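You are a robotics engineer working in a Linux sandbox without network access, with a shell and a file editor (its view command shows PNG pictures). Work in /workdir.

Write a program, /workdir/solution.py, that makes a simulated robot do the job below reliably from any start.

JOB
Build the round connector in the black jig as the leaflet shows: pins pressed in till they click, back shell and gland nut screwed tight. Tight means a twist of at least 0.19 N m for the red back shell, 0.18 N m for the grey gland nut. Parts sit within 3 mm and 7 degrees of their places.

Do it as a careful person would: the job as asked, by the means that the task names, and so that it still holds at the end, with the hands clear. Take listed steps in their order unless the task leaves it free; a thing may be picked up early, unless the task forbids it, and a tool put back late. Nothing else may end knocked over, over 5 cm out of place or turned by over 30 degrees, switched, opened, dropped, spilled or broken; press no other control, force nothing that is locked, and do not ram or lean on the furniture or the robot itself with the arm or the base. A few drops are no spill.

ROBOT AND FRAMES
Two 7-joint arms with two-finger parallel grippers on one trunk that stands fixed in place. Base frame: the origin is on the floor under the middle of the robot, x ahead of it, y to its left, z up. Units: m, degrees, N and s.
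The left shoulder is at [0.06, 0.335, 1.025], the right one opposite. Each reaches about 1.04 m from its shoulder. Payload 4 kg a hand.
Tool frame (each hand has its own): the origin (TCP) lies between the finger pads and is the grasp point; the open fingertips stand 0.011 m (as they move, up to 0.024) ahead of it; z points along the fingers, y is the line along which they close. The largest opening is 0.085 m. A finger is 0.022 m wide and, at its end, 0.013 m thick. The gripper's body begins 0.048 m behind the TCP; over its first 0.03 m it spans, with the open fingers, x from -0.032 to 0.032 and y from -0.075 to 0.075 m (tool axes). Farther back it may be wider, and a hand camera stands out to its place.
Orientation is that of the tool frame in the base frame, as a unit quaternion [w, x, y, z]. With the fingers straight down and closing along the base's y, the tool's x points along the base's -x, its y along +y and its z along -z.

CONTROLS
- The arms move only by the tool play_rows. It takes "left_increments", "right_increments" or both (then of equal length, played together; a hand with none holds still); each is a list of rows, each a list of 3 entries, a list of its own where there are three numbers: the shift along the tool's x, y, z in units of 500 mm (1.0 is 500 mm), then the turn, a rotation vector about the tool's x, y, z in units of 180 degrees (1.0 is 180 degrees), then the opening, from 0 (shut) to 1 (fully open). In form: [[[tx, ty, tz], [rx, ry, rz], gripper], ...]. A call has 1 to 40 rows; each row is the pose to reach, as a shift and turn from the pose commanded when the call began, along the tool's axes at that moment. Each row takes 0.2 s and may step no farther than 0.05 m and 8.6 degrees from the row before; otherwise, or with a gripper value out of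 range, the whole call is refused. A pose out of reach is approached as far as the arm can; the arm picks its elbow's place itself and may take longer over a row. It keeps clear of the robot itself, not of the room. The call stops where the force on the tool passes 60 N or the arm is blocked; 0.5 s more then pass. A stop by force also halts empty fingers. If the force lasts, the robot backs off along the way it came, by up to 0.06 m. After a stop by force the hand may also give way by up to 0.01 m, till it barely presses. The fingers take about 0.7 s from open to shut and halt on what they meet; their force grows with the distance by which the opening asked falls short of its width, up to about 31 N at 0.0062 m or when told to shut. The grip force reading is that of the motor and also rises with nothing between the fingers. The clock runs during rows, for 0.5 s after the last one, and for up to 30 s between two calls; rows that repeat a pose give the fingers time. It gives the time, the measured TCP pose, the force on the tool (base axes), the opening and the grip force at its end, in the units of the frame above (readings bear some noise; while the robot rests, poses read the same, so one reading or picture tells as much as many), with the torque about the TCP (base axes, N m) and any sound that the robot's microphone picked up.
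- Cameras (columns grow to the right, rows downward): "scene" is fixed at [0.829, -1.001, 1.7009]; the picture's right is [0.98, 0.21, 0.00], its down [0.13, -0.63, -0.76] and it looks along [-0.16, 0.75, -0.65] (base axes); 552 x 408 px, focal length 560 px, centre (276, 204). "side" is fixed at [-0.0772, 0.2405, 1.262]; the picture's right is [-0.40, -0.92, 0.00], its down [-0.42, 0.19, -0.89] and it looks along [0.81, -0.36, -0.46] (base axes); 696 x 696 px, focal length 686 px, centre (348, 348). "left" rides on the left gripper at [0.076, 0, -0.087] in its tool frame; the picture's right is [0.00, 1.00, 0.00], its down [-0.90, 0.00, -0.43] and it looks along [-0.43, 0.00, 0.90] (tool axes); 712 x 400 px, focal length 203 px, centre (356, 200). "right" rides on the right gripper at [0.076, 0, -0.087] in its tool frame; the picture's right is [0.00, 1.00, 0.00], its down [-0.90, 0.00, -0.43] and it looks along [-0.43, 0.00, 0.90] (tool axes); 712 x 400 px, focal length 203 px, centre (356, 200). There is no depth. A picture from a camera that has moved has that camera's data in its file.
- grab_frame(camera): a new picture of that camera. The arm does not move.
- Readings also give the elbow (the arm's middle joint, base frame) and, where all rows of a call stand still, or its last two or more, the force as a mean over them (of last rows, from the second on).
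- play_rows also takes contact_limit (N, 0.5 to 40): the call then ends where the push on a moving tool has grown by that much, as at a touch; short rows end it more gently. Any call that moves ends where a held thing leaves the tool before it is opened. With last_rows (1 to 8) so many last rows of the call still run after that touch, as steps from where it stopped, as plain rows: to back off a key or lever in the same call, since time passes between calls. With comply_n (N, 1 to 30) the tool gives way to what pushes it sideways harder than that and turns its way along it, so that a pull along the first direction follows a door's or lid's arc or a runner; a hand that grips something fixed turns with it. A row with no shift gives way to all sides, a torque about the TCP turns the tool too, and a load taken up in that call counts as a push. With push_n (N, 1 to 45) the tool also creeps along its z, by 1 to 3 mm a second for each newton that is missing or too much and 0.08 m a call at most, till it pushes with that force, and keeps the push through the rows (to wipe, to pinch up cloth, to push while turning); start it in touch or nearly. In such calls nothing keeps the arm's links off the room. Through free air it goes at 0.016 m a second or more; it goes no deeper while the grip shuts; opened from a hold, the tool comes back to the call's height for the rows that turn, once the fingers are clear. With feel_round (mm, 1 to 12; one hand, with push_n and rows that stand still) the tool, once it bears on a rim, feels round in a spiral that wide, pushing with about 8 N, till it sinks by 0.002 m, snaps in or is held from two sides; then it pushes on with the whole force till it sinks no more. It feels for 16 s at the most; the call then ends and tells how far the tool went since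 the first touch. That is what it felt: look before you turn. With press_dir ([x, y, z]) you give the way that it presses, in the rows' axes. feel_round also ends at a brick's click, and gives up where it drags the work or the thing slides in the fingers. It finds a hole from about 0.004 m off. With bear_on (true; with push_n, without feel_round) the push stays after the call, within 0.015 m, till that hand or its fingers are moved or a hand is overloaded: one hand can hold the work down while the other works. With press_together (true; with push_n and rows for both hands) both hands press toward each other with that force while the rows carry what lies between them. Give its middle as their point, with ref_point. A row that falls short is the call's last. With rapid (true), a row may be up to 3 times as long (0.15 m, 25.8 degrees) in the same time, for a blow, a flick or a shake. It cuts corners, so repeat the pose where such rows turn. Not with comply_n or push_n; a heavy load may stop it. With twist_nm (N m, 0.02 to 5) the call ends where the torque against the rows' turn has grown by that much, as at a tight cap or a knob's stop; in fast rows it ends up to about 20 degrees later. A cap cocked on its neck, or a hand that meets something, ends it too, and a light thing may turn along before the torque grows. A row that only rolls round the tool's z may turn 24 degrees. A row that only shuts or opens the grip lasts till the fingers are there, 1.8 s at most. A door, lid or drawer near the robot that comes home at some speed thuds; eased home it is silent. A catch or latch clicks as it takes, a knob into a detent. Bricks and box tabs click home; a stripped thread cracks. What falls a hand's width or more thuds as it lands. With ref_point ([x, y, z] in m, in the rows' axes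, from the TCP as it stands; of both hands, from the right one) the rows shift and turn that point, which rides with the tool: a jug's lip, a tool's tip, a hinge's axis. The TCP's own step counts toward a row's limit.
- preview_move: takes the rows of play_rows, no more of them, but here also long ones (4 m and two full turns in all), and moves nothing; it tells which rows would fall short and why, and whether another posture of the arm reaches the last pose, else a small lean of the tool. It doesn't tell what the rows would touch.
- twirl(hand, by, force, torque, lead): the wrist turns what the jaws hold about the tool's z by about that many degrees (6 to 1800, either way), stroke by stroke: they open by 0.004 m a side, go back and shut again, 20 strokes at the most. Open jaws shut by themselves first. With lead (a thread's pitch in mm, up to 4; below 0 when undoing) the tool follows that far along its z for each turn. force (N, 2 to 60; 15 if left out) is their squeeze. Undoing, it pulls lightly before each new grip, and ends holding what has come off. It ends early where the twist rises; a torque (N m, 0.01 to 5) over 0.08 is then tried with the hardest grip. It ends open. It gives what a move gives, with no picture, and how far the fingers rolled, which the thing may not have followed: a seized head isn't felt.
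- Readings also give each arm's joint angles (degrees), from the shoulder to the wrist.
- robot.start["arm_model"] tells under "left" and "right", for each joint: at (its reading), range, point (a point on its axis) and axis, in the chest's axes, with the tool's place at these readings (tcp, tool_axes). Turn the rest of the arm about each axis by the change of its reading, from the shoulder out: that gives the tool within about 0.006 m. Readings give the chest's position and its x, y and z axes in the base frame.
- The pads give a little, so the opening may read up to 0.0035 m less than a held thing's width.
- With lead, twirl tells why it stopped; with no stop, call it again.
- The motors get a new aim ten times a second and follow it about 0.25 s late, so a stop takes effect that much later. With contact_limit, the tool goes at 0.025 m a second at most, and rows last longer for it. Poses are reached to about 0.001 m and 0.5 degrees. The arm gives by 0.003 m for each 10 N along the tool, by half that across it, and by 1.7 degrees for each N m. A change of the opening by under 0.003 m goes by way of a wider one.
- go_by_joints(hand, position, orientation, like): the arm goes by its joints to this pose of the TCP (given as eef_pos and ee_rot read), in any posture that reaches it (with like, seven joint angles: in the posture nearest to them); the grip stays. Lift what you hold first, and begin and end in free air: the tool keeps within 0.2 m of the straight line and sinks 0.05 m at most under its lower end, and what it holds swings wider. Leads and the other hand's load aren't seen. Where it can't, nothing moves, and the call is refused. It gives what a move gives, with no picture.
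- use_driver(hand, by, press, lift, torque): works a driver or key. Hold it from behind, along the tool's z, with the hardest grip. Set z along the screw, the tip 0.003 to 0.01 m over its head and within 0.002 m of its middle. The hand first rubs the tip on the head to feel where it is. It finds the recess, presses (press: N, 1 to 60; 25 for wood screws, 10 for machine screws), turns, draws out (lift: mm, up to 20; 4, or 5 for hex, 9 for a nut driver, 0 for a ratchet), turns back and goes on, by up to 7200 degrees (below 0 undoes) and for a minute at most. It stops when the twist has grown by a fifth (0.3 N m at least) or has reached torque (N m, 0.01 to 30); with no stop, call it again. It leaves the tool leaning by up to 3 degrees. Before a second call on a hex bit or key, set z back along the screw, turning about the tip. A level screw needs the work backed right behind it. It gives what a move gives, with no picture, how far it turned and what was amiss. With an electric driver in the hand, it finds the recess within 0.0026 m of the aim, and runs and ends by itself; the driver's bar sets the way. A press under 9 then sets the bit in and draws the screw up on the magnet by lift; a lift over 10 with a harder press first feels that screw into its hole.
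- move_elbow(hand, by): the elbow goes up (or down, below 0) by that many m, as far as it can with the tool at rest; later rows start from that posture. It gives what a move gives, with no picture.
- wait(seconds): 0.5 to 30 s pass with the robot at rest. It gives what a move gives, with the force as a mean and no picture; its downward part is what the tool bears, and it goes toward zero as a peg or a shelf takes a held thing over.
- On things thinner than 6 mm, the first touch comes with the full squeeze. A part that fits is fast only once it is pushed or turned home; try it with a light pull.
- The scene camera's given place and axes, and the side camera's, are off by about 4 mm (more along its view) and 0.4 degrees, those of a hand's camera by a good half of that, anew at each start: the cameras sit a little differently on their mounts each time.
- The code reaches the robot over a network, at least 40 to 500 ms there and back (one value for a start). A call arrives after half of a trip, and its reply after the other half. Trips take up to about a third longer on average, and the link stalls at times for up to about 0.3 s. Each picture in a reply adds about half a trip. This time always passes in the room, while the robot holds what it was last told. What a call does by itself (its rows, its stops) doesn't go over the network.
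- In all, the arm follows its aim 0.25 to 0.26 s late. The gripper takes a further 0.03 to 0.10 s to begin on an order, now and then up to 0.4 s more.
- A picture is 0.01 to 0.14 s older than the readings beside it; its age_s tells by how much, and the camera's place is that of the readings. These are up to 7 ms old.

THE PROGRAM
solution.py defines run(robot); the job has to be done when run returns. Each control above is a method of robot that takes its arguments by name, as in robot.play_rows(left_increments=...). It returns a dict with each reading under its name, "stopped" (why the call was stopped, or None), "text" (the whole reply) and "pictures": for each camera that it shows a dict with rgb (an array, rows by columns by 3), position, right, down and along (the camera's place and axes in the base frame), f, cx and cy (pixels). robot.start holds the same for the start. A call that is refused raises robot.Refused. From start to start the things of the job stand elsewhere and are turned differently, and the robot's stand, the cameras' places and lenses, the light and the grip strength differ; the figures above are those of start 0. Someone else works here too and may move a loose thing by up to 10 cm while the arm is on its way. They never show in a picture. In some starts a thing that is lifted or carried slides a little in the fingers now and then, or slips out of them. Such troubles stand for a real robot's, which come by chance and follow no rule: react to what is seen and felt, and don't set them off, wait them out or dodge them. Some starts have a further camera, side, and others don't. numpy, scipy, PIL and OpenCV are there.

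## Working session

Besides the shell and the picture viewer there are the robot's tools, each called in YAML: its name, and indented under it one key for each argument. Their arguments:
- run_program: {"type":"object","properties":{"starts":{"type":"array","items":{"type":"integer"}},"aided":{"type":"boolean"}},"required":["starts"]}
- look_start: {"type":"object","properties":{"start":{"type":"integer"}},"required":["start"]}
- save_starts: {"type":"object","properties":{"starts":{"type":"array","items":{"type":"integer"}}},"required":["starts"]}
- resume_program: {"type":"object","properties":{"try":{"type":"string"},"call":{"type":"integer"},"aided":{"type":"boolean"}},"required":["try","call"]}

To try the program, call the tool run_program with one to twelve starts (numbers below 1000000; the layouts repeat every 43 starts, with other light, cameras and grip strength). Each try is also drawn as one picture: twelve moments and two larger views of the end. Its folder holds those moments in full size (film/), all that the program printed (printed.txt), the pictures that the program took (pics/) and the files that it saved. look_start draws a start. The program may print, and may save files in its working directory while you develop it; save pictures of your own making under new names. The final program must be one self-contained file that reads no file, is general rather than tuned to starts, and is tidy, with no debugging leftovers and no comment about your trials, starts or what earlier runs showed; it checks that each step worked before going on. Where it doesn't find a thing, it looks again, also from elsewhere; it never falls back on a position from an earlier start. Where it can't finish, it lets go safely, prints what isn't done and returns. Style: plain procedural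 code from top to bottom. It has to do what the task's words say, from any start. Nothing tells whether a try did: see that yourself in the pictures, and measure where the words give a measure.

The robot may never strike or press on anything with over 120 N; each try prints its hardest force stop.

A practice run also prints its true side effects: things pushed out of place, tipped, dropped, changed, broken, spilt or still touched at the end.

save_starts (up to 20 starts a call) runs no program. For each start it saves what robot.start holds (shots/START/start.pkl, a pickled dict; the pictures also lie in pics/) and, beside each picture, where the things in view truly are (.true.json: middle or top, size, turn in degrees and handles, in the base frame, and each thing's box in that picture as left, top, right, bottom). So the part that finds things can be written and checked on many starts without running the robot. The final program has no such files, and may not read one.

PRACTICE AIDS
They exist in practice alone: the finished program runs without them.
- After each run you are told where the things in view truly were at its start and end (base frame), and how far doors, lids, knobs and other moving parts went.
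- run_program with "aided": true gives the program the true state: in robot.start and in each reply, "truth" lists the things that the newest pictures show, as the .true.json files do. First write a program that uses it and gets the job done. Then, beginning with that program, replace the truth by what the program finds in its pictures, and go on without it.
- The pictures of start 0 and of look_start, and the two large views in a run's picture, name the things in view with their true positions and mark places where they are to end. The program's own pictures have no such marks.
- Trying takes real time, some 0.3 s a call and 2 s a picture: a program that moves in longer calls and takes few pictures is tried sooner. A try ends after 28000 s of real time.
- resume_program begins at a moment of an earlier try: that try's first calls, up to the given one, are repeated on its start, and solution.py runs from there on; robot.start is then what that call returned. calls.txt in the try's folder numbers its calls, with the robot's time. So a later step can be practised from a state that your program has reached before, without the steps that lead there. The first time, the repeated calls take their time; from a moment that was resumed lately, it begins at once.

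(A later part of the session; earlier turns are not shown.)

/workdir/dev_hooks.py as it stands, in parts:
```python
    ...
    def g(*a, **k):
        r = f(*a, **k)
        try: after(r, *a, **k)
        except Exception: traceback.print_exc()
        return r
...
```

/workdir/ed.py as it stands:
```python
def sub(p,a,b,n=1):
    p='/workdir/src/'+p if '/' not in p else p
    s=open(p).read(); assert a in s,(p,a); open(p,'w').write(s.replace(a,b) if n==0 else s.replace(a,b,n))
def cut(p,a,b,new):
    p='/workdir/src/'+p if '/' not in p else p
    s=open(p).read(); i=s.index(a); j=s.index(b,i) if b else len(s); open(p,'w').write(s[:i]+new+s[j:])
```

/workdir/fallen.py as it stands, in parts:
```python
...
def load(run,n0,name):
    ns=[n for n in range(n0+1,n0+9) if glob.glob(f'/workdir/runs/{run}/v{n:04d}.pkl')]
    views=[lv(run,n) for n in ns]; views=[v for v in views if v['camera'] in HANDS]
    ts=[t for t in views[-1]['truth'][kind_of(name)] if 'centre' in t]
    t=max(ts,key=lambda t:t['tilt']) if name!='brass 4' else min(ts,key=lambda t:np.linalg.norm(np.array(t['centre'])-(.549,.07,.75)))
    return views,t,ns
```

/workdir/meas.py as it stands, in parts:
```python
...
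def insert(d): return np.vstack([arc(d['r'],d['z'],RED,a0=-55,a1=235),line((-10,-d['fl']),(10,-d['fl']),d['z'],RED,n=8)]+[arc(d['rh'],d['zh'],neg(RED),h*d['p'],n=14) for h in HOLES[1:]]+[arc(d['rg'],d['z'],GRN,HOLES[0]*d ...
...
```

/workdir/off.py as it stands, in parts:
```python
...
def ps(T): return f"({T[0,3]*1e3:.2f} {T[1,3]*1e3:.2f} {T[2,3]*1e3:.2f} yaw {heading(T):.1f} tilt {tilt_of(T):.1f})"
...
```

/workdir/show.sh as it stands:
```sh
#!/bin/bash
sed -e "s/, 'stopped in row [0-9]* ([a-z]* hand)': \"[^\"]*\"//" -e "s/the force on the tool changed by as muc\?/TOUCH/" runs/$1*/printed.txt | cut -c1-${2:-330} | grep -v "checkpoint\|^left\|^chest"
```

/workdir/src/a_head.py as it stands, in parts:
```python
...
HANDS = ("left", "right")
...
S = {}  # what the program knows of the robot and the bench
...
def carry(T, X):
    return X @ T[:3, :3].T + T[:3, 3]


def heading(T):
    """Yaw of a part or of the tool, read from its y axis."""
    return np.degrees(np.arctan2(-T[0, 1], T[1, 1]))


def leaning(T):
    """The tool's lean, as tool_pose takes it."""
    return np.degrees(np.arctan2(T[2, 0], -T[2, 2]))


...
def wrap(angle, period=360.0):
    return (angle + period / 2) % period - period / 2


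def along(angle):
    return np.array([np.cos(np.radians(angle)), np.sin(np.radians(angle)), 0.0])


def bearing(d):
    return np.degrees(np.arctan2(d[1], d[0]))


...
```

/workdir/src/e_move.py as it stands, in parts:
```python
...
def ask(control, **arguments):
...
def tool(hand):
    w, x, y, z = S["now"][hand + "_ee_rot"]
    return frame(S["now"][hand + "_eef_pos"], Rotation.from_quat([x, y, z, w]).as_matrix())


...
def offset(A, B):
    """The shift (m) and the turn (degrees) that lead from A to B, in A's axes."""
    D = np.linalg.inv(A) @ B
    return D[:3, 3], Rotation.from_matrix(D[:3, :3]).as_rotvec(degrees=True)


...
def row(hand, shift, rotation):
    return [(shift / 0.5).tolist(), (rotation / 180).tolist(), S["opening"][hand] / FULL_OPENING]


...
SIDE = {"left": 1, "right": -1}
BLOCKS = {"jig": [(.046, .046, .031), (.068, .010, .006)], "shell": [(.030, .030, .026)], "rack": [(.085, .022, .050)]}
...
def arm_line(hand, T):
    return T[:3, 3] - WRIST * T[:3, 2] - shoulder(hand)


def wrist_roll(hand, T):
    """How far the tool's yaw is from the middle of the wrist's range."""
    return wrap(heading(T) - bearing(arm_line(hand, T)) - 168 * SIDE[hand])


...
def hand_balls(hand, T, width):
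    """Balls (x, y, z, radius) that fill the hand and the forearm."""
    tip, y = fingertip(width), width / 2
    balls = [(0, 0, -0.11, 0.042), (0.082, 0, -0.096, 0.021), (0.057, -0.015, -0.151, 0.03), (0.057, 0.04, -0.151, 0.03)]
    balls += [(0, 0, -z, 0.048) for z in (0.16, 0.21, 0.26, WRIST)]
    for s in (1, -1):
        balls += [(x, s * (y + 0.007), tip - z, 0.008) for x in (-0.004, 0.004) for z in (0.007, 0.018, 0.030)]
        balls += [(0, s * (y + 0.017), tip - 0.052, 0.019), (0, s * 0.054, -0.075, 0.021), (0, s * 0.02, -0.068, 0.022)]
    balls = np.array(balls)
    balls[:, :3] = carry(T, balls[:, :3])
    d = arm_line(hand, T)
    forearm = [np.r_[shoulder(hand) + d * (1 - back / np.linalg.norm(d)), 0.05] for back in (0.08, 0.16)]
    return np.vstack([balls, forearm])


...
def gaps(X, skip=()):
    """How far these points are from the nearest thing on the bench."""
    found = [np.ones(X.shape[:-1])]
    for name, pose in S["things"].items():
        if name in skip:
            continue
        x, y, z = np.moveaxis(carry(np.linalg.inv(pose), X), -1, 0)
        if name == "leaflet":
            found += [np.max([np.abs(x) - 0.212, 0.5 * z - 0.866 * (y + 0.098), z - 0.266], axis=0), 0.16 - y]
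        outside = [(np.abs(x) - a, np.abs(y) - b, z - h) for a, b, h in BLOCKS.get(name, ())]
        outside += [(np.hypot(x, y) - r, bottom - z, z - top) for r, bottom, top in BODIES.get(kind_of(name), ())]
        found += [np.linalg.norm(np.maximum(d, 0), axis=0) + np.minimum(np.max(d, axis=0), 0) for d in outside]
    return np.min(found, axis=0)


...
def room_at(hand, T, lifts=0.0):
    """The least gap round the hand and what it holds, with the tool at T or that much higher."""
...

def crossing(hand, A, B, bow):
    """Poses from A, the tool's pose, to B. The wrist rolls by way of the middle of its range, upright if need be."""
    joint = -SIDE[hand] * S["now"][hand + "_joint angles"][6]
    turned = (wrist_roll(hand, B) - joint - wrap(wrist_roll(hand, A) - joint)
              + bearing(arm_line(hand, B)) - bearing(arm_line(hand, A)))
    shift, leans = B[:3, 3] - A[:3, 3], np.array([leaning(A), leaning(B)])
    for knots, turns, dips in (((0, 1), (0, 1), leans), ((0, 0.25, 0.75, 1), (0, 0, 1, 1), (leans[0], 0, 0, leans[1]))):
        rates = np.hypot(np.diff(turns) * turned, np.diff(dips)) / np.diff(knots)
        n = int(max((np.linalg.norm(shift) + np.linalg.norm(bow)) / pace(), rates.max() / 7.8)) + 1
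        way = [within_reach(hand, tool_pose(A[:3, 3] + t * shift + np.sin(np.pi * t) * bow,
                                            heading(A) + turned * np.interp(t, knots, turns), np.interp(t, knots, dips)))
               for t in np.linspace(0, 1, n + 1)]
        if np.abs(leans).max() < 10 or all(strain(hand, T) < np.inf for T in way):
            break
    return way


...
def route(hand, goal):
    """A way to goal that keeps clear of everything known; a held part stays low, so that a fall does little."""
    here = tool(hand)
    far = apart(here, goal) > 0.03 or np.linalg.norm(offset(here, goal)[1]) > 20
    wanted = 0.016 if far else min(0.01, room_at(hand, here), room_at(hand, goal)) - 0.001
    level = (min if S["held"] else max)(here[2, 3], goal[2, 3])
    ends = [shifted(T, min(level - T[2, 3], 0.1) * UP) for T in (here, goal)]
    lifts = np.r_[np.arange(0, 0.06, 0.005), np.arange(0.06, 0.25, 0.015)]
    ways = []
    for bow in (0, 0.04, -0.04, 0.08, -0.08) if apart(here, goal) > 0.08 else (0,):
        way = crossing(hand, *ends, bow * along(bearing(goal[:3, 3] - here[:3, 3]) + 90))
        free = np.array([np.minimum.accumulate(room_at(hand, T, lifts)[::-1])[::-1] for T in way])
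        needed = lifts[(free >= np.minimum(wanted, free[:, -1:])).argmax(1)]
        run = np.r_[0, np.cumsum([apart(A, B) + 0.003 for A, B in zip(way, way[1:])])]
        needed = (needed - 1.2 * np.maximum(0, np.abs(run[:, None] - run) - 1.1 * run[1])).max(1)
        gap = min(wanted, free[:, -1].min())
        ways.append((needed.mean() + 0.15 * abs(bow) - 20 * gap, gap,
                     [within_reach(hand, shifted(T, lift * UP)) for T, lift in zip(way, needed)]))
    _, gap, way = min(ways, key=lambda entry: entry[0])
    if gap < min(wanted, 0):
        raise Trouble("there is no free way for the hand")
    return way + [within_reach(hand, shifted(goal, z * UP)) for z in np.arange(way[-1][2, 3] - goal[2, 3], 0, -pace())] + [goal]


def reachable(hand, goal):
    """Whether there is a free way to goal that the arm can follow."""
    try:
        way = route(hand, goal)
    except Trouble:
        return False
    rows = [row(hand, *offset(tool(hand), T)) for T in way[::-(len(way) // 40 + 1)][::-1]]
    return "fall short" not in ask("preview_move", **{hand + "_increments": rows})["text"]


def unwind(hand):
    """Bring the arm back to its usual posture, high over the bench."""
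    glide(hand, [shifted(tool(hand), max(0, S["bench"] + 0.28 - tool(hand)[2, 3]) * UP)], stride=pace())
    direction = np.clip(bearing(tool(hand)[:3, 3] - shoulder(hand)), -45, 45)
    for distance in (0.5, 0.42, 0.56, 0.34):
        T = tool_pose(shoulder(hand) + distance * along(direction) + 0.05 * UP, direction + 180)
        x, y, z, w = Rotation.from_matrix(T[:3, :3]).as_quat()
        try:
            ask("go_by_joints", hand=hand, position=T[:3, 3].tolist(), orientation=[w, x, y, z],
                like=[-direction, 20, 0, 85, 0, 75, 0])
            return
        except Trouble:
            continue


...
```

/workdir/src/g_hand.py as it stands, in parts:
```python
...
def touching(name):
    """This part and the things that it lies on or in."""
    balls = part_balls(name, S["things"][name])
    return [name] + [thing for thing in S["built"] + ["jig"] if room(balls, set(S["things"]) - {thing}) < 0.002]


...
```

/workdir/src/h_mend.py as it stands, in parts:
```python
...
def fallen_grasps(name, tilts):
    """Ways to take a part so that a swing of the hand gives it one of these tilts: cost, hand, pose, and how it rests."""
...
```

```bash
cd /workdir; ./show.sh 023_start9 260 | grep -v "^Traceback\|^  \|^TypeError" | sed -n 56,110p;  ./show.sh 023_start10 300 | grep -v "^Traceback\|^  \|^TypeError" | grep -A30 "FORCED DROP" | sed -n 1,120p | cut -c1-260 | grep -v "ERR\|look_for" | tail -40
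```

```text
[134 272s] FOUND earth (513.8 171.9 743.6 y-149.6 t88.0) ERR [-0.7  0.2 -0.3] tilt 88 dyaw 0.0
[135 272s] preview left hand would fall short: row 25, 26, 27, 28, 29, 30, 31 (row 25: joint 6, 7 at its end (1 is at the shoulder); short by 0.001 m and 47.0 degrees; a
[136 272s] preview left hand would fall short: row 25, 26, 27, 28, 29, 30, 31, 32, 33, 34, 35 (row 25: joint 6, 7 at its end (1 is at the shoulder); short by 0.002 m and
[137 272s] preview left hand would fall short: row 25, 26, 27, 28, 29, 30, 31, 32, 33, 34, 35 (row 25: joint 6, 7 at its end (1 is at the shoulder); short by 0.003 m and
[137 272s] pick_fallen earth False [(np.float64(3.2), 'l', -20), (np.float64(3.3), 'l', -40), (np.float64(3.3), 'l', -30), (np.float64(33.3), 'l', -10)]
[143 300s] picked earth [56.73  0.09 21.29] axis [-57.26  -0.09]
[143 300s] pick_fallen earth True [(np.float64(0.0), 'l', 0), (np.float64(0.1), 'l', 0), (np.float64(0.1), 'l', -10), (np.float64(0.1), 'l', 10)]
[146 307s] play_rows {'stopped': 'TOUCH z764.3'} [-0.3, -0.6, 0.4] w 0.0112
[148 310s] set_down earth (500.1 154.6 743.6 y-120.0 t88.0) lean 0
[164 344s] fallen earth (500.9 154.7 745.4 y-119.7 t88.4) q 0.54 colour 0.90 ERR [0.5 0.1 1.4] tilt 88 dyaw -0.0
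[164 344s] FOUND earth (500.7 154.3 743.6 y-119.8 t88.0) ERR [ 0.3 -0.4 -0.3] tilt 88 dyaw 0.0
[165 344s] preview left hand would fall short: row 26, 27, 28, 29, 30 (row 26: joint 7 at its end (1 is at the shoulder); short by 0.001 m and 55.0 degrees; another post
[166 344s] preview left hand would fall short: row 26, 27, 28, 29, 30 (row 26: joint 7 at its end (1 is at the shoulder); short by 0.0 m and 58.0 degrees; another postur
[167 344s] preview left hand would fall short: row 25, 26, 27, 28, 29 (row 25: joint 7 at its end (1 is at the shoulder); short by 0.002 m and 52.0 degrees; another post
[167 344s] pick_fallen earth False [(np.float64(2.7), 'l', -30), (np.float64(2.9), 'l', -40), (np.float64(3.1), 'l', -20), (np.float64(33.3), 'l', -10)]
[168 344s] preview left hand would fall short: row 25, 26, 27, 28, 29 (row 25: joint 6, 7 at its end (1 is at the shoulder); short by 0.001 m and 45.0 degrees; another p
[178 369s] picked earth [56.05 -0.01 22.94] axis [-57.26   0.01]
[178 369s] pick_fallen earth True [(np.float64(0.0), 'l', 0), (np.float64(0.0), 'l', 0), (np.float64(0.1), 'l', -10), (np.float64(0.1), 'l', 10)]
[181 376s] play_rows {'stopped': 'TOUCH z766.3'} [-0.5, -0.2, 1.0] w 0.0108
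[183 379s] set_down earth (500.1 154.6 743.6 y-120.0 t88.0) lean 0
[199 413s] fallen earth (500.0 154.6 745.3 y-119.9 t88.2) q 0.50 colour 0.87 ERR [-0.4  0.1  1.3] tilt 88 dyaw 0.0
[199 413s] FOUND earth (500.1 154.2 743.6 y-120.1 t88.0) ERR [-0.5 -0.4 -0.3] tilt 88 dyaw 0.0
[200 413s] preview left hand would fall short: row 25, 26, 27, 28, 29 (row 25: joint 7 at its end (1 is at the shoulder); short by 0.0 m and 56.0 degrees; another postur
[201 413s] preview left hand would fall short: row 26, 27, 28, 29, 30 (row 26: joint 7 at its end (1 is at the shoulder); short by 0.001 m and 58.0 degrees; another post
[202 413s] preview left hand would fall short: row 25, 26, 27, 28, 29 (row 25: joint 7 at its end (1 is at the shoulder); short by 0.0 m and 53.0 degrees; another postur
[202 413s] pick_fallen earth False [(np.float64(2.7), 'l', -30), (np.float64(2.9), 'l', -40), (np.float64(3.1), 'l', -20), (np.float64(33.3), 'l', -10)]
[203 413s] preview left hand would fall short: row 25, 26, 27, 28, 29 (row 25: joint 7 at its end (1 is at the shoulder); short by 0.0 m and 46.0 degrees; another postur
[209 437s] picked earth [57.28  0.15 21.68] axis [-57.26  -0.15]
[209 437s] pick_fallen earth True [(np.float64(0.0), 'l', 0), (np.float64(0.0), 'l', 0), (np.float64(0.1), 'l', -10), (np.float64(0.1), 'l', 10)]
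[212 442s] play_rows {'stopped': 'TOUCH z765.3'} [-0.7, -0.4, 0.9] w 0.0109
[214 445s] set_down earth (500.1 154.6 743.6 y-120.0 t88.0) lean 0
[230 480s] fallen earth (500.9 154.3 745.4 y-119.8 t88.8) q 0.51 colour 0.88 ERR [ 0.5 -0.3  1.1] tilt 88 dyaw 0.0
[230 480s] FOUND earth (500.7 153.9 743.6 y-119.9 t88.0) ERR [ 0.3 -0.7 -0.3] tilt 88 dyaw -0.0
[231 480s] preview left hand would fall short: row 25, 26, 27, 28, 29 (row 25: joint 7 at its end (1 is at the shoulder); short by 0.0 m and 57.0 degrees; another postur
[232 480s] preview left hand would fall short: row 26, 27, 28, 29, 30 (row 26: joint 7 at its end (1 is at the shoulder); short by 0.0 m and 58.0 degrees; another postur
[233 480s] preview left hand would fall short: row 25, 26, 27, 28, 29 (row 25: joint 7 at its end (1 is at the shoulder); short by 0.0 m and 53.0 degrees; another postur
[233 480s] pick_fallen earth False [(np.float64(2.7), 'l', -30), (np.float64(2.9), 'l', -40), (np.float64(3.1), 'l', -20), (np.float64(33.3), 'l', -10)]
[234 480s] preview left hand would fall short: row 25, 26, 27, 28, 29 (row 25: joint 7 at its end (1 is at the shoulder); short by 0.0 m and 47.0 degrees; another postur
[244 507s] picked earth [56.61 -0.12 22.35] axis [-57.25   0.12]
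[244 507s] pick_fallen earth True [(np.float64(0.0), 'l', 0), (np.float64(0.0), 'l', 0), (np.float64(0.1), 'l', -10), (np.float64(0.1), 'l', 10)]
[247 514s] play_rows {'stopped': 'TOUCH z765.7'} [-0.8, 0.2, 0.4] w 0.0109
[249 517s] set_down earth (500.1 154.6 743.6 y-120.0 t88.0) lean 0
[265 551s] fallen earth (500.3 154.3 746.1 y-119.8 t89.3) q 0.51 colour 0.84 ERR [-0.1 -0.3  1.4] tilt 88 dyaw -0.0
[265 551s] FOUND earth (500.2 154.3 743.6 y-119.8 t88.0) ERR [-0.2 -0.4 -0.3] tilt 88 dyaw 0.0
[266 551s] preview left hand would fall short: row 25, 26, 27, 28, 29 (row 25: joint 7 at its end (1 is at the shoulder); short by 0.0 m and 57.0 degrees; another postur
[267 551s] preview left hand would fall short: row 26, 27, 28, 29, 30 (row 26: joint 7 at its end (1 is at the shoulder); short by 0.0 m and 58.0 degrees; another postur
[268 551s] preview left hand would fall short: row 25, 26, 27, 28, 29 (row 25: joint 7 at its end (1 is at the shoulder); short by 0.0 m and 53.0 degrees; another postur
[268 551s] pick_fallen earth False [(np.float64(2.7), 'l', -30), (np.float64(2.9), 'l', -40), (np.float64(3.1), 'l', -20), (np.float64(33.3), 'l', -10)]
[269 551s] preview left hand would fall short: row 25, 26, 27, 28, 29 (row 25: joint 7 at its end (1 is at the shoulder); short by 0.0 m and 46.0 degrees; another postur
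[276 571s] picked earth [57.24  0.07 21.6 ] axis [-57.27  -0.07]
[276 571s] pick_fallen earth True [(np.float64(0.0), 'l', 0), (np.float64(0.0), 'l', 0), (np.float64(0.1), 'l', -10), (np.float64(0.1), 'l', 10)]
[279 577s] play_rows {'stopped': 'TOUCH z764.9'} [-0.4, 0.5, 0.0] w 0.0109
[281 580s] set_down earth (500.1 154.6 743.6 y-120.0 t88.0) lean 0
[297 613s] fallen earth (500.3 154.3 745.4 y-119.6 t88.1) q 0.54 colour 0.91 ERR [-0.1  0.6  1.4] tilt 88 dyaw -0.0
[297 613s] FOUND earth (500.0 154.0 743.6 y-119.8 t88.0) ERR [-0.3  0.3 -0.3] tilt 88 dyaw 0.0
[142 270s] held brass 1 q 0.83 [-0.79  0.33 76.89] axis [ 0.15 -0.02] w 0.0096
[147 277s] set_in brass 1 [ 0.41 -0.38 12.65]
[153 285s] play_rows {'stopped': 'TOUCH z839.9', 'heard': 'snap'} [0.1, -0.4, 1.4] w 0.0
[153 285s] touch brass 1 proud -0.1
[154 286s] play_rows {'push': "{'push_n': 8} z839.6"} [-2.2, -1.5, 7.7] w 0.0
--
[170 314s] FORCED DROP brass 2 12 13 (558.9 -65.2 812.4 y134.7 t0.1)
Trying again: forced drop
[173 317s] MISHAP {'brass': [{'centre': [0.48, 0.12, 0.778], 'yaw': -34.0, 'tilt': 0, 'foot_top_z': [0.747, 0.81]}, {'centre': [0.508, 0.101, 0.778], 'yaw': -34.0, 'tilt': 0, 'foot_top_z': [0.747, 0.81]}, {'centre': [0.559, -0.066, 0.786], 'yaw': -35.0, 'tilt'
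[182 331s] play_rows {'stopped': 'TOUCH z840.1', 'heard': 'snap'} [-1.4, -0.3, 0.8] w 0.0001
[182 331s] touch brass 2 proud 0.1
[187 340s] play_rows {'stopped': 'TOUCH z840.0'} [0.2, 0.3, 1.3] w 0.0
[187 340s] touch brass 2 proud 0.0
[188 342s] play_rows {'push': "{'push_n': 8} z839.8"} [-3.1, -1.6, 8.5] w 0.0
[203 362s] picked brass 3 [-0.51  0.33 75.14] axis [-0.12 -0.34]
[204 362s] held brass 3 q 0.86 [-0.31  0.58 75.22] axis [-0.19 -0.46] w 0.0097
[205 366s] FORCED DROP brass 3 9 14 (558.3 -43.6 837.6 y124.7 t0.6)
Trying again: forced drop
[208 369s] MISHAP {'brass': [{'centre': [0.48, 0.12, 0.778], 'yaw': -34.0, 'tilt': 0, 'foot_top_z': [0.747, 0.81]}, {'centre': [0.504, 0.023, 0.744], 'yaw': -129.0, 'tilt': 87, 'foot_top_z': [0.737, 0.752]}, {'centre': [0.559, -0.065, 0.785], 'yaw': -35.0, 'ti
[216 382s] touch brass 3 proud -4.5
[241 452s] pick_fallen brass 3 False [(np.float64(32.1), 'r', -10), (np.float64(35.8), 'r', -20), (np.float64(40.9), 'r', -30), (np.float64(45.1), 'r', -40)]
[242 452s] preview right hand would fall short: row 26, 27, 28, 29, 30, 31, 32 (row 26: joint 6, 7 at its end (1 is at the shoulder); short by 0.002 m and 64.0 degrees; 
[243 452s] preview right hand would fall short: row 25, 26, 27, 28, 29, 30, 31 (row 25: joint 6, 7 at its end (1 is at the shoulder); short by 0.003 m and 63.0 degrees; 
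[244 452s] preview right hand would fall short: row 25, 26, 27, 28, 29, 30, 31 (row 25: joint 6, 7 at its end (1 is at the shoulder); short by 0.002 m and 62.0 degrees; 
[244 452s] pick_fallen brass 3 False [(np.float64(15.6), 'r', 40), (np.float64(17.5), 'r', 30), (np.float64(18.8), 'r', 20), (np.float64(21.8), 'r', -10)]
Trying again: the brass 3 lies where the fingers cannot take it
[244 452s] MISHAP {'brass': [{'centre': [0.48, 0.12, 0.778], 'yaw': -34.0, 'tilt': 0, 'foot_top_z': [0.747, 0.81]}, {'centre': [0.504, 0.023, 0.744], 'yaw': -129.0, 'tilt': 87, 'foot_top_z': [0.737, 0.752]}, {'centre': [0.559, -0.065, 0.785], 'yaw': -35.0, 'ti
[261 505s] pick_fallen brass 3 False [(np.float64(31.7), 'r', -10), (np.float64(35.3), 'r', -20), (np.float64(40.4), 'r', -30), (np.float64(44.6), 'r', -40)]
[262 505s] preview right hand would fall short: row 26, 27, 28, 29, 30, 31 (row 26: joint 6, 7 at its end (1 is at the shoulder); short by 0.003 m and 62.0 degrees; anot
[263 505s] preview right hand would fall short: row 25, 26, 27, 28, 29, 30 (row 25: joint 6, 7 at its end (1 is at the shoulder); short by 0.003 m and 61.0 degrees; anot
[264 505s] preview right hand would fall short: row 25, 26, 27, 28, 29, 30 (row 25: joint 6, 7 at its end (1 is at the shoulder); short by 0.002 m and 61.0 degrees; anot
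[264 505s] pick_fallen brass 3 False [(np.float64(15.4), 'r', 40), (np.float64(17.2), 'r', 30), (np.float64(18.5), 'r', 20), (np.float64(21.4), 'r', -10)]
Trying again: the brass 3 lies where the fingers cannot take it
[264 505s] MISHAP {'brass': [{'centre': [0.48, 0.12, 0.778], 'yaw': -34.0, 'tilt': 0, 'foot_top_z': [0.747, 0.81]}, {'centre': [0.504, 0.023, 0.744], 'yaw': -129.0, 'tilt': 87, 'foot_top_z': [0.737, 0.752]}, {'centre': [0.559, -0.065, 0.785], 'yaw': -35.0, 'ti
[281 559s] pick_fallen brass 3 False [(np.float64(32.0), 'r', -10), (np.float64(35.6), 'r', -20), (np.float64(40.8), 'r', -30), (np.float64(44.9), 'r', -40)]
[282 559s] preview right hand would fall short: row 26, 27, 28, 29, 30, 31 (row 26: joint 6, 7 at its end (1 is at the shoulder); short by 0.002 m and 63.0 degrees; anot
[283 559s] preview right hand would fall short: row 25, 26, 27, 28, 29, 30 (row 25: joint 6, 7 at its end (1 is at the shoulder); short by 0.001 m and 62.0 degrees; anot
[284 559s] preview right hand would fall short: row 25, 26, 27, 28, 29, 30 (row 25: joint 6, 7 at its end (1 is at the shoulder); short by 0.003 m and 61.0 degrees; anot
[284 559s] pick_fallen brass 3 False [(np.float64(15.7), 'r', 40), (np.float64(17.6), 'r', 30), (np.float64(18.9), 'r', 20), (np.float64(21.8), 'r', -10)]
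Trying again: the brass 3 lies where the fingers cannot take it
```

```bash
cd /workdir; cat > t.py <<'E'
from off import *
S.update(pickle.load(open(sorted(glob.glob('runs/023_start10/state_0244_mishap.pkl'))[0],'rb')))
for k,p in S['things'].items(): print(k,ps(p))
name='brass 3'; part=S['things'][name]
for cost,hand,T,rest in fallen_grasps(name,[88])[:12]:
    b=hand_balls(hand,T,0.024); g=gaps(b[:,:3],touching(name))-b[:,3]; k=g.argmin()
    who=min(S['things'],key=lambda t: gaps(b[k:k+1,:3],set(S['things'])-{t})[0] if t!=name else 9)
    print(round(cost,1),hand,round(heading(T)),round(leaning(T)),'gap %.1f'%(g[k]*1e3),who,carry(np.linalg.inv(T),b[k,:3])*1000)
S.clear(); S.update(pickle.load(open('runs/023_start11/state_0051_mishap.pkl','rb')))
for k,p in S['things'].items(): print(k,ps(p))
for h in HANDS: print(h,ps(tool(h)),S['now'][h+'_joint angles'],room_at(h,tool(h)))
print(S['busy'],S['builder'],S['held'])
E
python t.py; ./show.sh 023_start11 260 | grep -v "^Traceback\|^  \|^TypeError" | sed -n 1,40p | cut -c1-300; cat src/b_parts.py | sed -n 95,139p
```

```text
leaflet (701.25 136.25 739.86 yaw -45.0 tilt 0.0)
jig (572.83 -63.67 739.86 yaw -45.0 tilt 0.0)
rack (536.25 81.25 739.86 yaw 146.0 tilt 0.0)
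earth (583.84 -53.23 749.86 yaw -45.6 tilt 0.0)
brass 1 (567.04 -50.38 752.86 yaw -45.6 tilt 0.0)
brass 2 (559.13 -65.48 752.86 yaw -45.6 tilt 0.0)
brass 3 (525.05 -0.67 742.96 yaw 131.2 tilt 88.0)
brass 4 (479.88 119.28 746.86 yaw 146.0 tilt 0.0)
back (766.25 -271.25 739.86 yaw -0.0 tilt 0.0)
insert (573.47 -63.37 769.86 yaw -45.6 tilt 0.0)
spacer (596.25 -183.75 739.86 yaw -0.0 tilt 0.0)
ring (613.75 -281.25 739.86 yaw -0.0 tilt 0.0)
shell (573.52 -63.78 743.86 yaw -45.3 tilt 0.0)
nut (663.75 -156.25 739.86 yaw -0.0 tilt 0.0)
seal (478.75 -63.75 739.86 yaw -0.0 tilt 0.0)
15.6 right -49 40 gap -1.2 rack [  0.    29.   -27.97]
17.5 right -49 30 gap -2.7 rack [  0.    29.   -27.97]
18.8 right -49 20 gap -4.1 rack [  0.    29.   -27.97]
21.8 right 131 -10 gap -5.8 rack [  0.   -29.   -27.97]
21.8 right -49 10 gap -5.8 rack [  0.    29.   -27.97]
22.8 left 131 -10 gap -5.8 rack [  0.   -29.   -27.97]
24.9 right 131 -20 gap -7.1 brass 1 [ 82.  -0. -96.]
25.9 left 131 -20 gap -7.1 brass 1 [ 82.  -0. -96.]
26.2 right -49 0 gap -8.1 rack [  0.    29.   -27.97]
26.2 right 131 0 gap -8.1 rack [  0.   -29.   -27.97]
27.2 left 131 0 gap -8.1 rack [  0.   -29.   -27.97]
29.1 right -49 -10 gap -9.5 rack [  0.    29.   -27.97]
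leaflet (771.56 167.02 739.66 yaw -48.0 tilt 0.0)
jig (572.76 7.01 739.66 yaw -44.9 tilt 0.0)
rack (511.56 179.52 739.66 yaw 146.0 tilt 0.0)
earth (511.56 179.52 743.66 yaw 146.0 tilt 0.0)
brass 1 (567.94 141.49 746.66 yaw 146.0 tilt 0.0)
brass 2 (539.75 160.51 746.66 yaw 146.0 tilt 0.0)
brass 3 (483.37 198.53 746.66 yaw 146.0 tilt 0.0)
brass 4 (455.19 217.54 746.66 yaw 146.0 tilt 0.0)
back (789.06 -87.98 739.66 yaw -0.0 tilt 0.0)
insert (359.06 189.52 739.66 yaw -0.0 tilt 0.0)
spacer (449.06 -27.98 739.66 yaw -0.0 tilt 0.0)
ring (686.56 -92.98 739.66 yaw -0.0 tilt 0.0)
shell (467.00 -88.94 777.46 yaw 129.2 tilt 180.0)
nut (576.56 -132.98 739.66 yaw -0.0 tilt 0.0)
seal (676.56 -5.48 739.66 yaw -0.0 tilt 0.0)
left (417.10 -73.20 826.60 yaw 3.8 tilt 179.8) [34.5, 46.4, -24.4, 83.8, 21.7, 54.3, 111.2] -0.033808702621370465
right (273.40 -587.80 1056.20 yaw -98.0 tilt 179.8) [-49.9, 4.2, 0.8, 100.3, 0.0, 75.7, 132.6] 0.3095462089677442
left left None
[0 0s] survey 0.7500000000000001 {'leaflet': '(767.5 167.5 750.0 y-48.0 t0.0)', 'jig': '(570.0 5.0 750.0 y-0.0 t0.0)', 'rack': '(507.5 180.0 750.0 y146.0 t0.0)', 'earth': '(507.5 180.0 754.0 y146.0 t0.0)', 'back': '(790.0 -87.5 750.0 y-0.0 t0.0)', 'insert': '(
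[13 39s] play_rows {'stopped': 'TOUCH z793.8'} [-0.3, -0.6, 0.2] w 0.0002
[14 40s] play_rows {'push': "{'push_n': 3} z793.8"} [-0.7, 0.7, 3.2] w 0.0002
[15 41s] calibrated left (572.8 7.0 739.7 y-44.9 t0.0) [ 0.04 -0.46 -1.17  3.34  2.2   3.92] 0.88
[15 41s] survey 0.7396636479149832 {'leaflet': '(771.6 167.0 739.7 y-48.0 t0.0)', 'jig': '(572.8 7.0 739.7 y-44.9 t0.0)', 'rack': '(511.6 179.5 739.7 y146.0 t0.0)', 'earth': '(511.6 179.5 743.7 y146.0 t0.0)', 'back': '(789.1 -88.0 739.7 y-0.0 t0.0)', 'insert':
[17 58s] look_for shell True (399.1 50.0 739.7 y138.0 t0.0) q 0.77
[17 58s]        ERR [ 0.1  0.  -0.3] tilt 0 dyaw 0.0
[27 71s] picked shell [-0.6   0.01 49.63] axis [ 0.26 -0.02]
[28 71s] held shell q 0.73 [-0.37  0.02 49.86] axis [ 0.14 -0.02] w 0.0504
[28 71s]        ERR [-1.1 -0.6 -0.3] tilt 0 dyaw 0.2
[29 76s] FORCED DROP shell 15 27 (500.6 24.9 788.6 y31.6 t0.2)
Trying again: forced drop
[32 79s] MISHAP {'shell': [{'centre': [0.467, -0.089, 0.759], 'yaw': -52.0, 'tilt': 180, 'foot_top_z': [0.74, 0.778]}]}
[51 120s] fallen shell (465.8 -89.3 779.3 y128.8 t176.2) q 0.48 colour 0.95 ERR [0.  0.  1.3] tilt 180 dyaw -179.2
[51 120s] FOUND shell (467.0 -88.9 777.5 y129.2 t180.0) ERR [ 0.   0.1 -0.5] tilt 180 dyaw -178.8
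[51 120s] pick_fallen shell False []
Trying again: there is no free way for the hand
[51 120s] MISHAP {'shell': [{'centre': [0.467, -0.089, 0.759], 'yaw': -52.0, 'tilt': 180, 'foot_top_z': [0.74, 0.778]}]}
Stopped, as there is no free way for the hand. Not fitted: shell, insert, earth, brass 1, brass 2, brass 3, brass 4, spacer, back, seal, ring, nut.
[52 152s] MISHAP {'shell': [{'centre': [0.467, -0.089, 0.759], 'yaw': -52.0, 'tilt': 180, 'foot_top_z': [0.74, 0.778]}]}
The hand could not be parked: there is no free way for the hand
====================================================================================================================================================================================================================================================================
FLANKS = {
    "shell": wall(.025, 0, .020, ANY, 5) + wall(.025, .026, .038, ANY, 3),
    "insert": wall(.0225, 0, .026, RED),
    "spacer": wall(.0225, 0, .012, WARM, 5),
    "back": wall(.015, .064, .076, WARM, 4),
    "ring": wall(.0149, 0, .0115, WARM, 5),
}

# Each kind as a stack of cylinders: radius, bottom and top.
BODIES = {
    "jig": [(.046, 0, .030)],
    "shell": [(.025, 0, .0378), (.030, .020, .026)],
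    "insert": [(.019, 0, .0255)],
    "earth": [(.0037, 0, .046), (.0052, .046, .0655)],
    "brass": [(.003, 0, .043), (.0046, .043, .063)],
    "slab": [(.2, 0, .049)],  # the rack, as it hides its pins
    "spacer": [(.0225, 0, .012)],
    "back": [(.029, 0, .050), (.015, .050, .0753)],
    "seal": [(.0108, 0, .022)],
    "ring": [(.0149, 0, .0115)],
    "nut": [(.0205, 0, .018), (.014, .018, .026)],
}

for kind in set(EDGES) - {"jig"}:
    EDGES["fallen " + kind] = np.vstack([EDGES[kind]] + UNDERSIDES.get(kind, []))
    SIDES["fallen " + kind] = np.vstack([SIDES.get(kind, np.empty((0, 9)))] + FLANKS.get(kind, []))
    BODIES["fallen " + kind] = BODIES[kind]

# The turn after which a thing looks the same again; round things are left out.
PERIOD = {"jig": 360, "shell": 360, "insert": 360, "spacer": 72}


def kind_of(name):
    return name.split()[0]


def height_of(kind):
    return max(top for _, _, top in BODIES[kind])


def heights(kind, pose):
    """The heights of the lowest and the highest point of a part."""
    ends = [pose[2, 3] + z * pose[2, 2] + side * r * np.hypot(pose[2, 0], pose[2, 1])
            for r, bottom, top in BODIES[kind] for z in (bottom, top) for side in (1, -1)]
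    return min(ends), max(ends)
```

```bash
cd /workdir; cat > tmp/e1.py <<'E'
import sys; sys.path.insert(0,'/workdir')
from ed import *
sub('e_move.py','outside = [(np.abs(x) - a, np.abs(y) - b, z - h) for a, b, h in BLOCKS.get(name, ())]',
 'outside = [(np.abs(x) - a, np.abs(y) - b, -0.01 - z, z - h) for a, b, h in BLOCKS.get(name, ())]')
cut('e_move.py','def crossing(','    shift, leans','''def crossing(hand, A, B, bow, rolled):
    """Poses from A, where the wrist has about that roll, to B. It rolls by way of the middle of its range, upright if need be."""
    turned = (wrist_roll(hand, B) - rolled - wrap(wrist_roll(hand, A) - rolled)
              + bearing(arm_line(hand, B)) - bearing(arm_line(hand, A)))
''')
sub('e_move.py','''        way = crossing(hand, *ends, bow * along(bearing(goal[:3, 3] - here[:3, 3]) + 90))''',
'''        way = crossing(hand, *ends, bow * along(bearing(goal[:3, 3] - here[:3, 3]) + 90),
                       -SIDE[hand] * S["now"][hand + "_joint angles"][6])''')
cut('e_move.py','def reachable(','def unwind','''def reachable(hand, goal, *further):
    """Whether there is a free way to goal, and the arm can follow it and then go on through the further poses."""
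    try:
        way = route(hand, goal)
    except Trouble:
        return False
    for T in further:
        way += crossing(hand, way[-1], T, np.zeros(3), wrist_roll(hand, way[-1]))[1:]
    rows, last = [], np.zeros(3)
    for T in way[::-(len(way) // 40 + 1)][::-1]:
        shift, rotation = offset(tool(hand), T)
        long_way = rotation * (1 - 360 / max(np.linalg.norm(rotation), 1e-6))
        last = min(rotation, long_way, key=lambda option: np.linalg.norm(option - last))
        rows.append(row(hand, shift, last))
    return "fall short" not in ask("preview_move", **{hand + "_increments": rows})["text"]


''')
sub('e_move.py','(0, s * 0.054, -0.075, 0.021)','(0, s * (0.046 + 0.2 * y), -0.075, 0.021)')
E
python tmp/e1.py; grep -n "crossing" src/*; sed -n 1,60p src/d_fit.py; cat src/c_see.py | sed -n 1,90p
```

```text
src/e_move.py:177:def crossing(hand, A, B, bow, rolled):
src/e_move.py:208:        way = crossing(hand, *ends, bow * along(bearing(goal[:3, 3] - here[:3, 3]) + 90),
src/e_move.py:230:        way += crossing(hand, way[-1], T, np.zeros(3), wrist_roll(hand, way[-1]))[1:]

# ---------------------------------------------------------------- measuring things by their edges

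def hidden_by(kind, pose, eye, X):
    """Which of these base points that thing hides from the eye."""
    inverse = np.linalg.inv(pose)
    p, e = carry(inverse, X), carry(inverse, eye)
    d = e - p
    rise = np.where(np.abs(d[:, 2]) < 1e-6, 1e-6, d[:, 2])
    nearest = -(p[:, :2] * d[:, :2]).sum(1) / ((d[:, :2] ** 2).sum(1) + 1e-12)
    hidden = np.zeros(len(X), bool)
    for r, bottom, top in BODIES[kind]:
        first, last = np.clip(np.sort([(bottom + 2e-4 - p[:, 2]) / rise, (top - 2e-4 - p[:, 2]) / rise], axis=0), 0, 1)
        closest = p + np.clip(nearest, first, last)[:, None] * d
        hidden |= (last > first) & (np.hypot(closest[:, 0], closest[:, 1]) < r - 1e-4)
    return hidden


def contour(surface, eye):
    """Edge points where the line of sight grazes a round surface."""
    ray = eye - surface[:, :3]
    ray /= np.linalg.norm(ray, axis=1, keepdims=True)
    grazed = np.abs((ray * surface[:, 3:6]).sum(1)) < 0.04
    return np.column_stack([surface[:, :3], np.cross(ray, surface[:, 3:6]), surface[:, 6:]])[grazed]


def outline(kind, pose, view, covers=()):
    """The edges of a thing at this pose that the view shows, in the thing's frame."""
    eye = camera_pose(view)[:3, 3]
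    rows, seen_from = EDGES[kind].copy(), carry(np.linalg.inv(pose), eye)
    rows[rows[:, 2] > seen_from[2], 3:6] *= -1
    if kind in SIDES:
        rows = np.vstack([rows, contour(SIDES[kind], seen_from)])
    X = carry(pose, rows[:, :3])
    shown = ~hidden_by(kind, pose, eye, X)
    for other, where in covers:
        shown &= ~hidden_by(other, where, eye, X)
    uv = project(view, X)
    for offset in ((2, 2), (2, -2), (-2, 2), (-2, -2)):
        shown &= sample(view["clear"], uv + offset) > 0.99
    spacing = 2.5 if kind.startswith("fallen") else 0.01
    return rows[shown][np.unique(np.round(uv[shown] / spacing) @ (1e6, 1), return_index=True)[1]]


def normals(view, pose, rows):
    """Pixels of edge points, and the directions in which the edges' insides lie."""
    uv = project(view, carry(pose, rows[:, :3]))
    t = project(view, carry(pose, rows[:, :3] + 1e-4 * rows[:, 3:6])) - uv
    return uv, t[:, ::-1] * (1, -1) / (np.linalg.norm(t, axis=1, keepdims=True) + 1e-12)


def step_strength(slope, rows):
    """How well colour slopes (..., points, 3) fit the steps that these edge points expect."""
    steps = rows[:, 6:9]
    return np.where(steps.any(1), (slope * steps).sum(-1), 0.6 * np.linalg.norm(slope, axis=-1))


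def trace(view, pose, rows, reach):
    """Seek each edge across its line: where it is found, its direction, its weight and its offset."""
    uv, n = normals(view, pose, rows)
# ---------------------------------------------------------------- pictures

def make_view(camera, picture, reading):
    """A picture with its camera's pose; for a hand camera also the tool's pose and opening."""
    axes = np.array([picture["right"], picture["down"], picture["along"]], float).T
    pose = frame(picture["position"], Rotation.from_matrix(axes).as_matrix())
    view = {"camera": camera, "rgb": np.asarray(picture["rgb"], np.float32)[..., :3], "pose": pose,
            "f": picture["f"], "centre": np.array([picture["cx"], picture["cy"]]) - 0.5}
    view["clear"] = np.ones(view["rgb"].shape[:2], np.float32)
    if camera in HANDS:
        seen = (pose @ np.linalg.inv(CAMERA))[:3, 3] - np.array(reading[camera + "_eef_pos"])
        S["offsets"][camera].append(seen)
        view["pose"] = shifted(pose, -np.median(S["offsets"][camera], axis=0))
        view["tool"] = view["pose"] @ np.linalg.inv(CAMERA)
        mask_hand(view, reading[camera + "_width"])
    return view


def camera_pose(view, mount=None):
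    if view["camera"] not in HANDS:
        return view["pose"]
    return nudged(view["pose"], S["mount"][view["camera"]] if mount is None else mount)


def project(view, X, mount=None):
    """Pixels of base points; those behind the camera land far outside."""
    T = camera_pose(view, mount)
    q = (X - T[:3, 3]) @ T[:3, :3]
    return q[..., :2] / np.maximum(q[..., 2:], 1e-4) * view["f"] + view["centre"]


def sample(image, uv):
    uv = np.clip(uv, -9, 2000).astype(np.float32)
    flat = uv.reshape(-1, 1, 2) if uv.ndim != 3 else uv
    out = cv2.remap(image, flat[..., 0], flat[..., 1], cv2.INTER_LINEAR)
    return out.reshape(uv.shape[:-1] + image.shape[2:])


def mask_hand(view, width):
    """Blank the pixels that show the hand itself."""
    tip, y = fingertip(width), width / 2
    for side in (1, -1):
        for box in (((-0.012, 0.012), (y, y + 0.017), (tip - 0.040, tip + 0.001)),
                    ((-0.020, 0.020), (y, y + 0.036), (tip - 0.058, tip - 0.034)),
                    ((-0.022, 0.022), (0.0, 0.080), (-0.080, -0.046)),
                    ((-0.018, 0.018), (y + 0.02, 0.080), (-0.080, tip - 0.036))):
            corners = box_corners(*box) * (1, side, 1)
            uv = np.round(project(view, carry(view["tool"], corners))).astype(np.int32)
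            cv2.fillConvexPoly(view["clear"], cv2.convexHull(uv), 0.0)


# ---------------------------------------------------------------- finding things by colour

def ramp(x, low, high):
    return np.clip((x - low) / (high - low), 0, 1)


def colour_maps(view):
    """How well each pixel fits each colour, judged against the blue of the bench."""
    if "maps" not in view:
        log = np.log(view["rgb"] + 4)
        blue = (log[..., 2] - log[..., 0] > 0.3) & (log[..., 2] - log[..., 1] > 0.08) & (log[..., 2] > 4.3)
        if blue.mean() < 0.005:
            view["clear"] = view["clear"] * 0
            blue[:] = True
        log = log - np.median(log[blue], axis=0)
        g, a, b = log[..., 1], log[..., 0] - log[..., 1], log[..., 2] - log[..., 1]
        view["maps"] = {
            "bench": ramp(a - b, 0.2, 0.1) * ramp(g, -0.9, -0.6),
            "black": ramp(g, -0.5, -0.8) * ramp(np.abs(a - 0.15), 0.45, 0.3) * ramp(b, -0.6, -0.4),
            "orange": ramp(a, 0.5, 0.7) * ramp(b, -0.35, -0.5),
            "red": ramp(a, 0.5, 0.75) * ramp(b, -0.45, -0.3),
            "yellow": ramp(b, -0.35, -0.6) * ramp(a, 0.05, 0.2) * ramp(a, 0.7, 0.55),
            "green": ramp(a, -0.1, -0.35) * ramp(b, -0.3, -0.5),
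            "white": ramp(g, 0.1, 0.25) * ramp(a - b, 0.26, 0.36) * ramp(a - b, 0.75, 0.6),
            "paper": ramp(g, -0.2, 0.05) * ramp(a - b, 0.3, 0.4) * ramp(a - b, 0.75, 0.6),
            "grey": ramp(a - b, 0.12, 0.22) * ramp(a - b, 0.6, 0.45) * ramp(g, -0.8, -0.55),
            "dark": ramp(g, -0.15, -0.5),
        }
    return view["maps"]


def floor_plan(centre, half, cell):
    xs = np.arange(centre[0] - half[0], centre[0] + half[0], cell)
    ys = np.arange(centre[1] - half[1], centre[1] + half[1], cell)
    x, y = np.meshgrid(xs, ys)
    return {"points": np.dstack([x, y, 0 * x]), "cell": cell, "layers": {}}


def layer(plan, views, colour, z, best=False):
```

```bash
cd /workdir; grep -l "left the tool" runs/*/printed.txt; for r in 022_start5 022_start3 017_start5 017_start3 015_start5; do echo == $r; ./show.sh $r 420 | grep -v "^Traceback\|^  \|^TypeError" | grep -B2 -A4 "left the tool" | cut -c1-420; done
```

```text
runs/015_start2/printed.txt
runs/016_start2/printed.txt
runs/017_start5/printed.txt
runs/022_start3/printed.txt
runs/022_start5/printed.txt
runs/023_start9/printed.txt
== 022_start5
[46 116s] held insert q 0.75 [-0.17  0.28 37.27] axis [ 0.14 -0.03] w 0.0451
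[46 116s]        ERR [ 0.  -0.8  0.3] tilt 0 dyaw 0.3
[47 121s] play_rows {'stopped': 'stopped in row 10 (right hand): the held thing left the tool; the commanded pose is now the measured one'} [0.8, -0.6, 0.6] w 0.0002
Trying again: the arm was stopped on its way: stopped in row 10 (right hand): the held thing left the tool; the commanded pose is now the measured one
[47 121s] MISHAP {'insert': [{'centre': [0.571, 0.076, 0.753], 'yaw': -111.0, 'tilt': 0, 'foot_top_z': [0.74, 0.766]}]}
[66 171s] fallen insert (570.2 76.2 740.1 y-110.2 t0.3) q 0.75 colour 0.75 ERR [ 0.8 -0.4  0.1] tilt 0 dyaw 0.8
[66 171s] FOUND insert (570.0 76.2 739.8 y-110.1 t0.0) ERR [ 0.7 -0.4 -0.2] tilt 0 dyaw 0.9
[66 171s] choose insert right (570.0 76.2 777.6 y-165.0 t180.0) False
--
[347 812s] held spacer q 0.74 [-0.51  0.17 25.05] axis [0.01 0.2 ] w 0.045
[347 812s]        ERR [ 0.2 -0.1 -0.1] tilt 0 dyaw 0.3
[348 817s] play_rows {'stopped': 'stopped in row 16 (right hand): the held thing left the tool; the commanded pose is now the measured one'} [0.6, -0.1, 0.6] w 0.0002
Trying again: the arm was stopped on its way: stopped in row 16 (right hand): the held thing left the tool; the commanded pose is now the measured one
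[348 817s] MISHAP {'spacer': [{'centre': [0.638, 0.028, 0.746], 'yaw': 113.0, 'tilt': 0, 'foot_top_z': [0.74, 0.752]}]}
[375 895s] fallen spacer (638.2 28.3 740.1 y41.5 t0.0) q 0.88 colour 0.62 ERR [0.1 0.3 0.1] tilt 0 dyaw 0.5
[375 895s] FOUND spacer (638.1 28.3 739.8 y41.5 t0.0) ERR [ 0.1  0.3 -0.2] tilt 0 dyaw 0.5
[375 895s] choose spacer right (638.1 28.3 764.1 y180.0 t180.0) False
--
[499 1243s] held nut q 0.9 [-0.31  0.12 28.81] axis [0.34 0.28] w 0.0407
[499 1243s]        ERR [-0.6  0.1 -0.2] tilt 0 dyaw -0.0
[500 1246s] play_rows {'stopped': 'stopped in row 9 (right hand): the held thing left the tool; the commanded pose is now the measured one'} [0.7, 0.4, 1.7] w 0.0
Trying again: the arm was stopped on its way: stopped in row 9 (right hand): the held thing left the tool; the commanded pose is now the measured one
[500 1246s] MISHAP {'nut': [{'centre': [0.694, -0.048, 0.753], 'yaw': -156.0, 'tilt': 0, 'foot_top_z': [0.74, 0.766]}]}
[517 1292s] UNWOUND [  8.  29. -30.  66.  14.  88. -10.]
Stopped, as the arm does not reach. Not fitted: nut.
[518 1295s] MISHAP {'nut': [{'centre': [0.694, -0.048, 0.753], 'yaw': -156.0, 'tilt': 0, 'foot_top_z': [0.74, 0.766]}]}
== 022_start3
[52 114s] held insert q 0.63 [ 0.32  0.06 38.43] axis [ 0.67 -0.1 ] w 0.045
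[52 114s]        ERR [-0.6 -0.2 -0.3] tilt 0 dyaw 0.5
[53 118s] play_rows {'stopped': 'stopped in row 12 (right hand): the held thing left the tool; the commanded pose is now the measured one'} [-0.3, -0.3, 0.6] w 0.0002
Trying again: the arm was stopped on its way: stopped in row 12 (right hand): the held thing left the tool; the commanded pose is now the measured one
[53 118s] MISHAP {'insert': [{'centre': [0.358, -0.184, 0.753], 'yaw': -33.0, 'tilt': 0, 'foot_top_z': [0.74, 0.766]}]}
[72 162s] fallen insert (357.0 -185.0 740.8 y-33.3 t0.2) q 0.67 colour 0.74 ERR [-0.   0.4  0.8] tilt 0 dyaw -0.3
[72 162s] FOUND insert (357.0 -185.3 739.8 y-33.2 t0.0) ERR [ 0.   0.2 -0.2] tilt 0 dyaw -0.2
[72 162s] choose insert right (357.0 -185.3 777.6 y-165.0 t180.0) False
== 017_start5
[75 176s] choose shell right (485.7 -113.3 788.8 y-165.0 t0.0) False
[84 191s] picked shell [ 0.32  0.07 49.14] axis [ 0.01 -0.11]
[85 193s] play_rows {'stopped': 'stopped in row 7 (right hand): the held thing left the tool; the commanded pose is now the measured one'} [0.1, 1.0, -0.9] w 0.0
[85 193s] TROUBLE shell the arm was stopped on its way: stopped in row 7 (right hand): the held thing left the tool; the commanded pose is now the measured one
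[86 195s] choose insert right (570.6 119.5 777.6 y-120.0 t0.0) False
[88 199s] look_for insert True (571.9 124.1 739.8 y-130.9 t0.0) q 0.71
[88 199s]        ERR [ 0.3 -0.1 -0.2] tilt 0 dyaw 0.1
[88 199s] choose insert right (571.9 124.1 777.6 y180.0 t0.0) False
== 017_start3
== 015_start5
```

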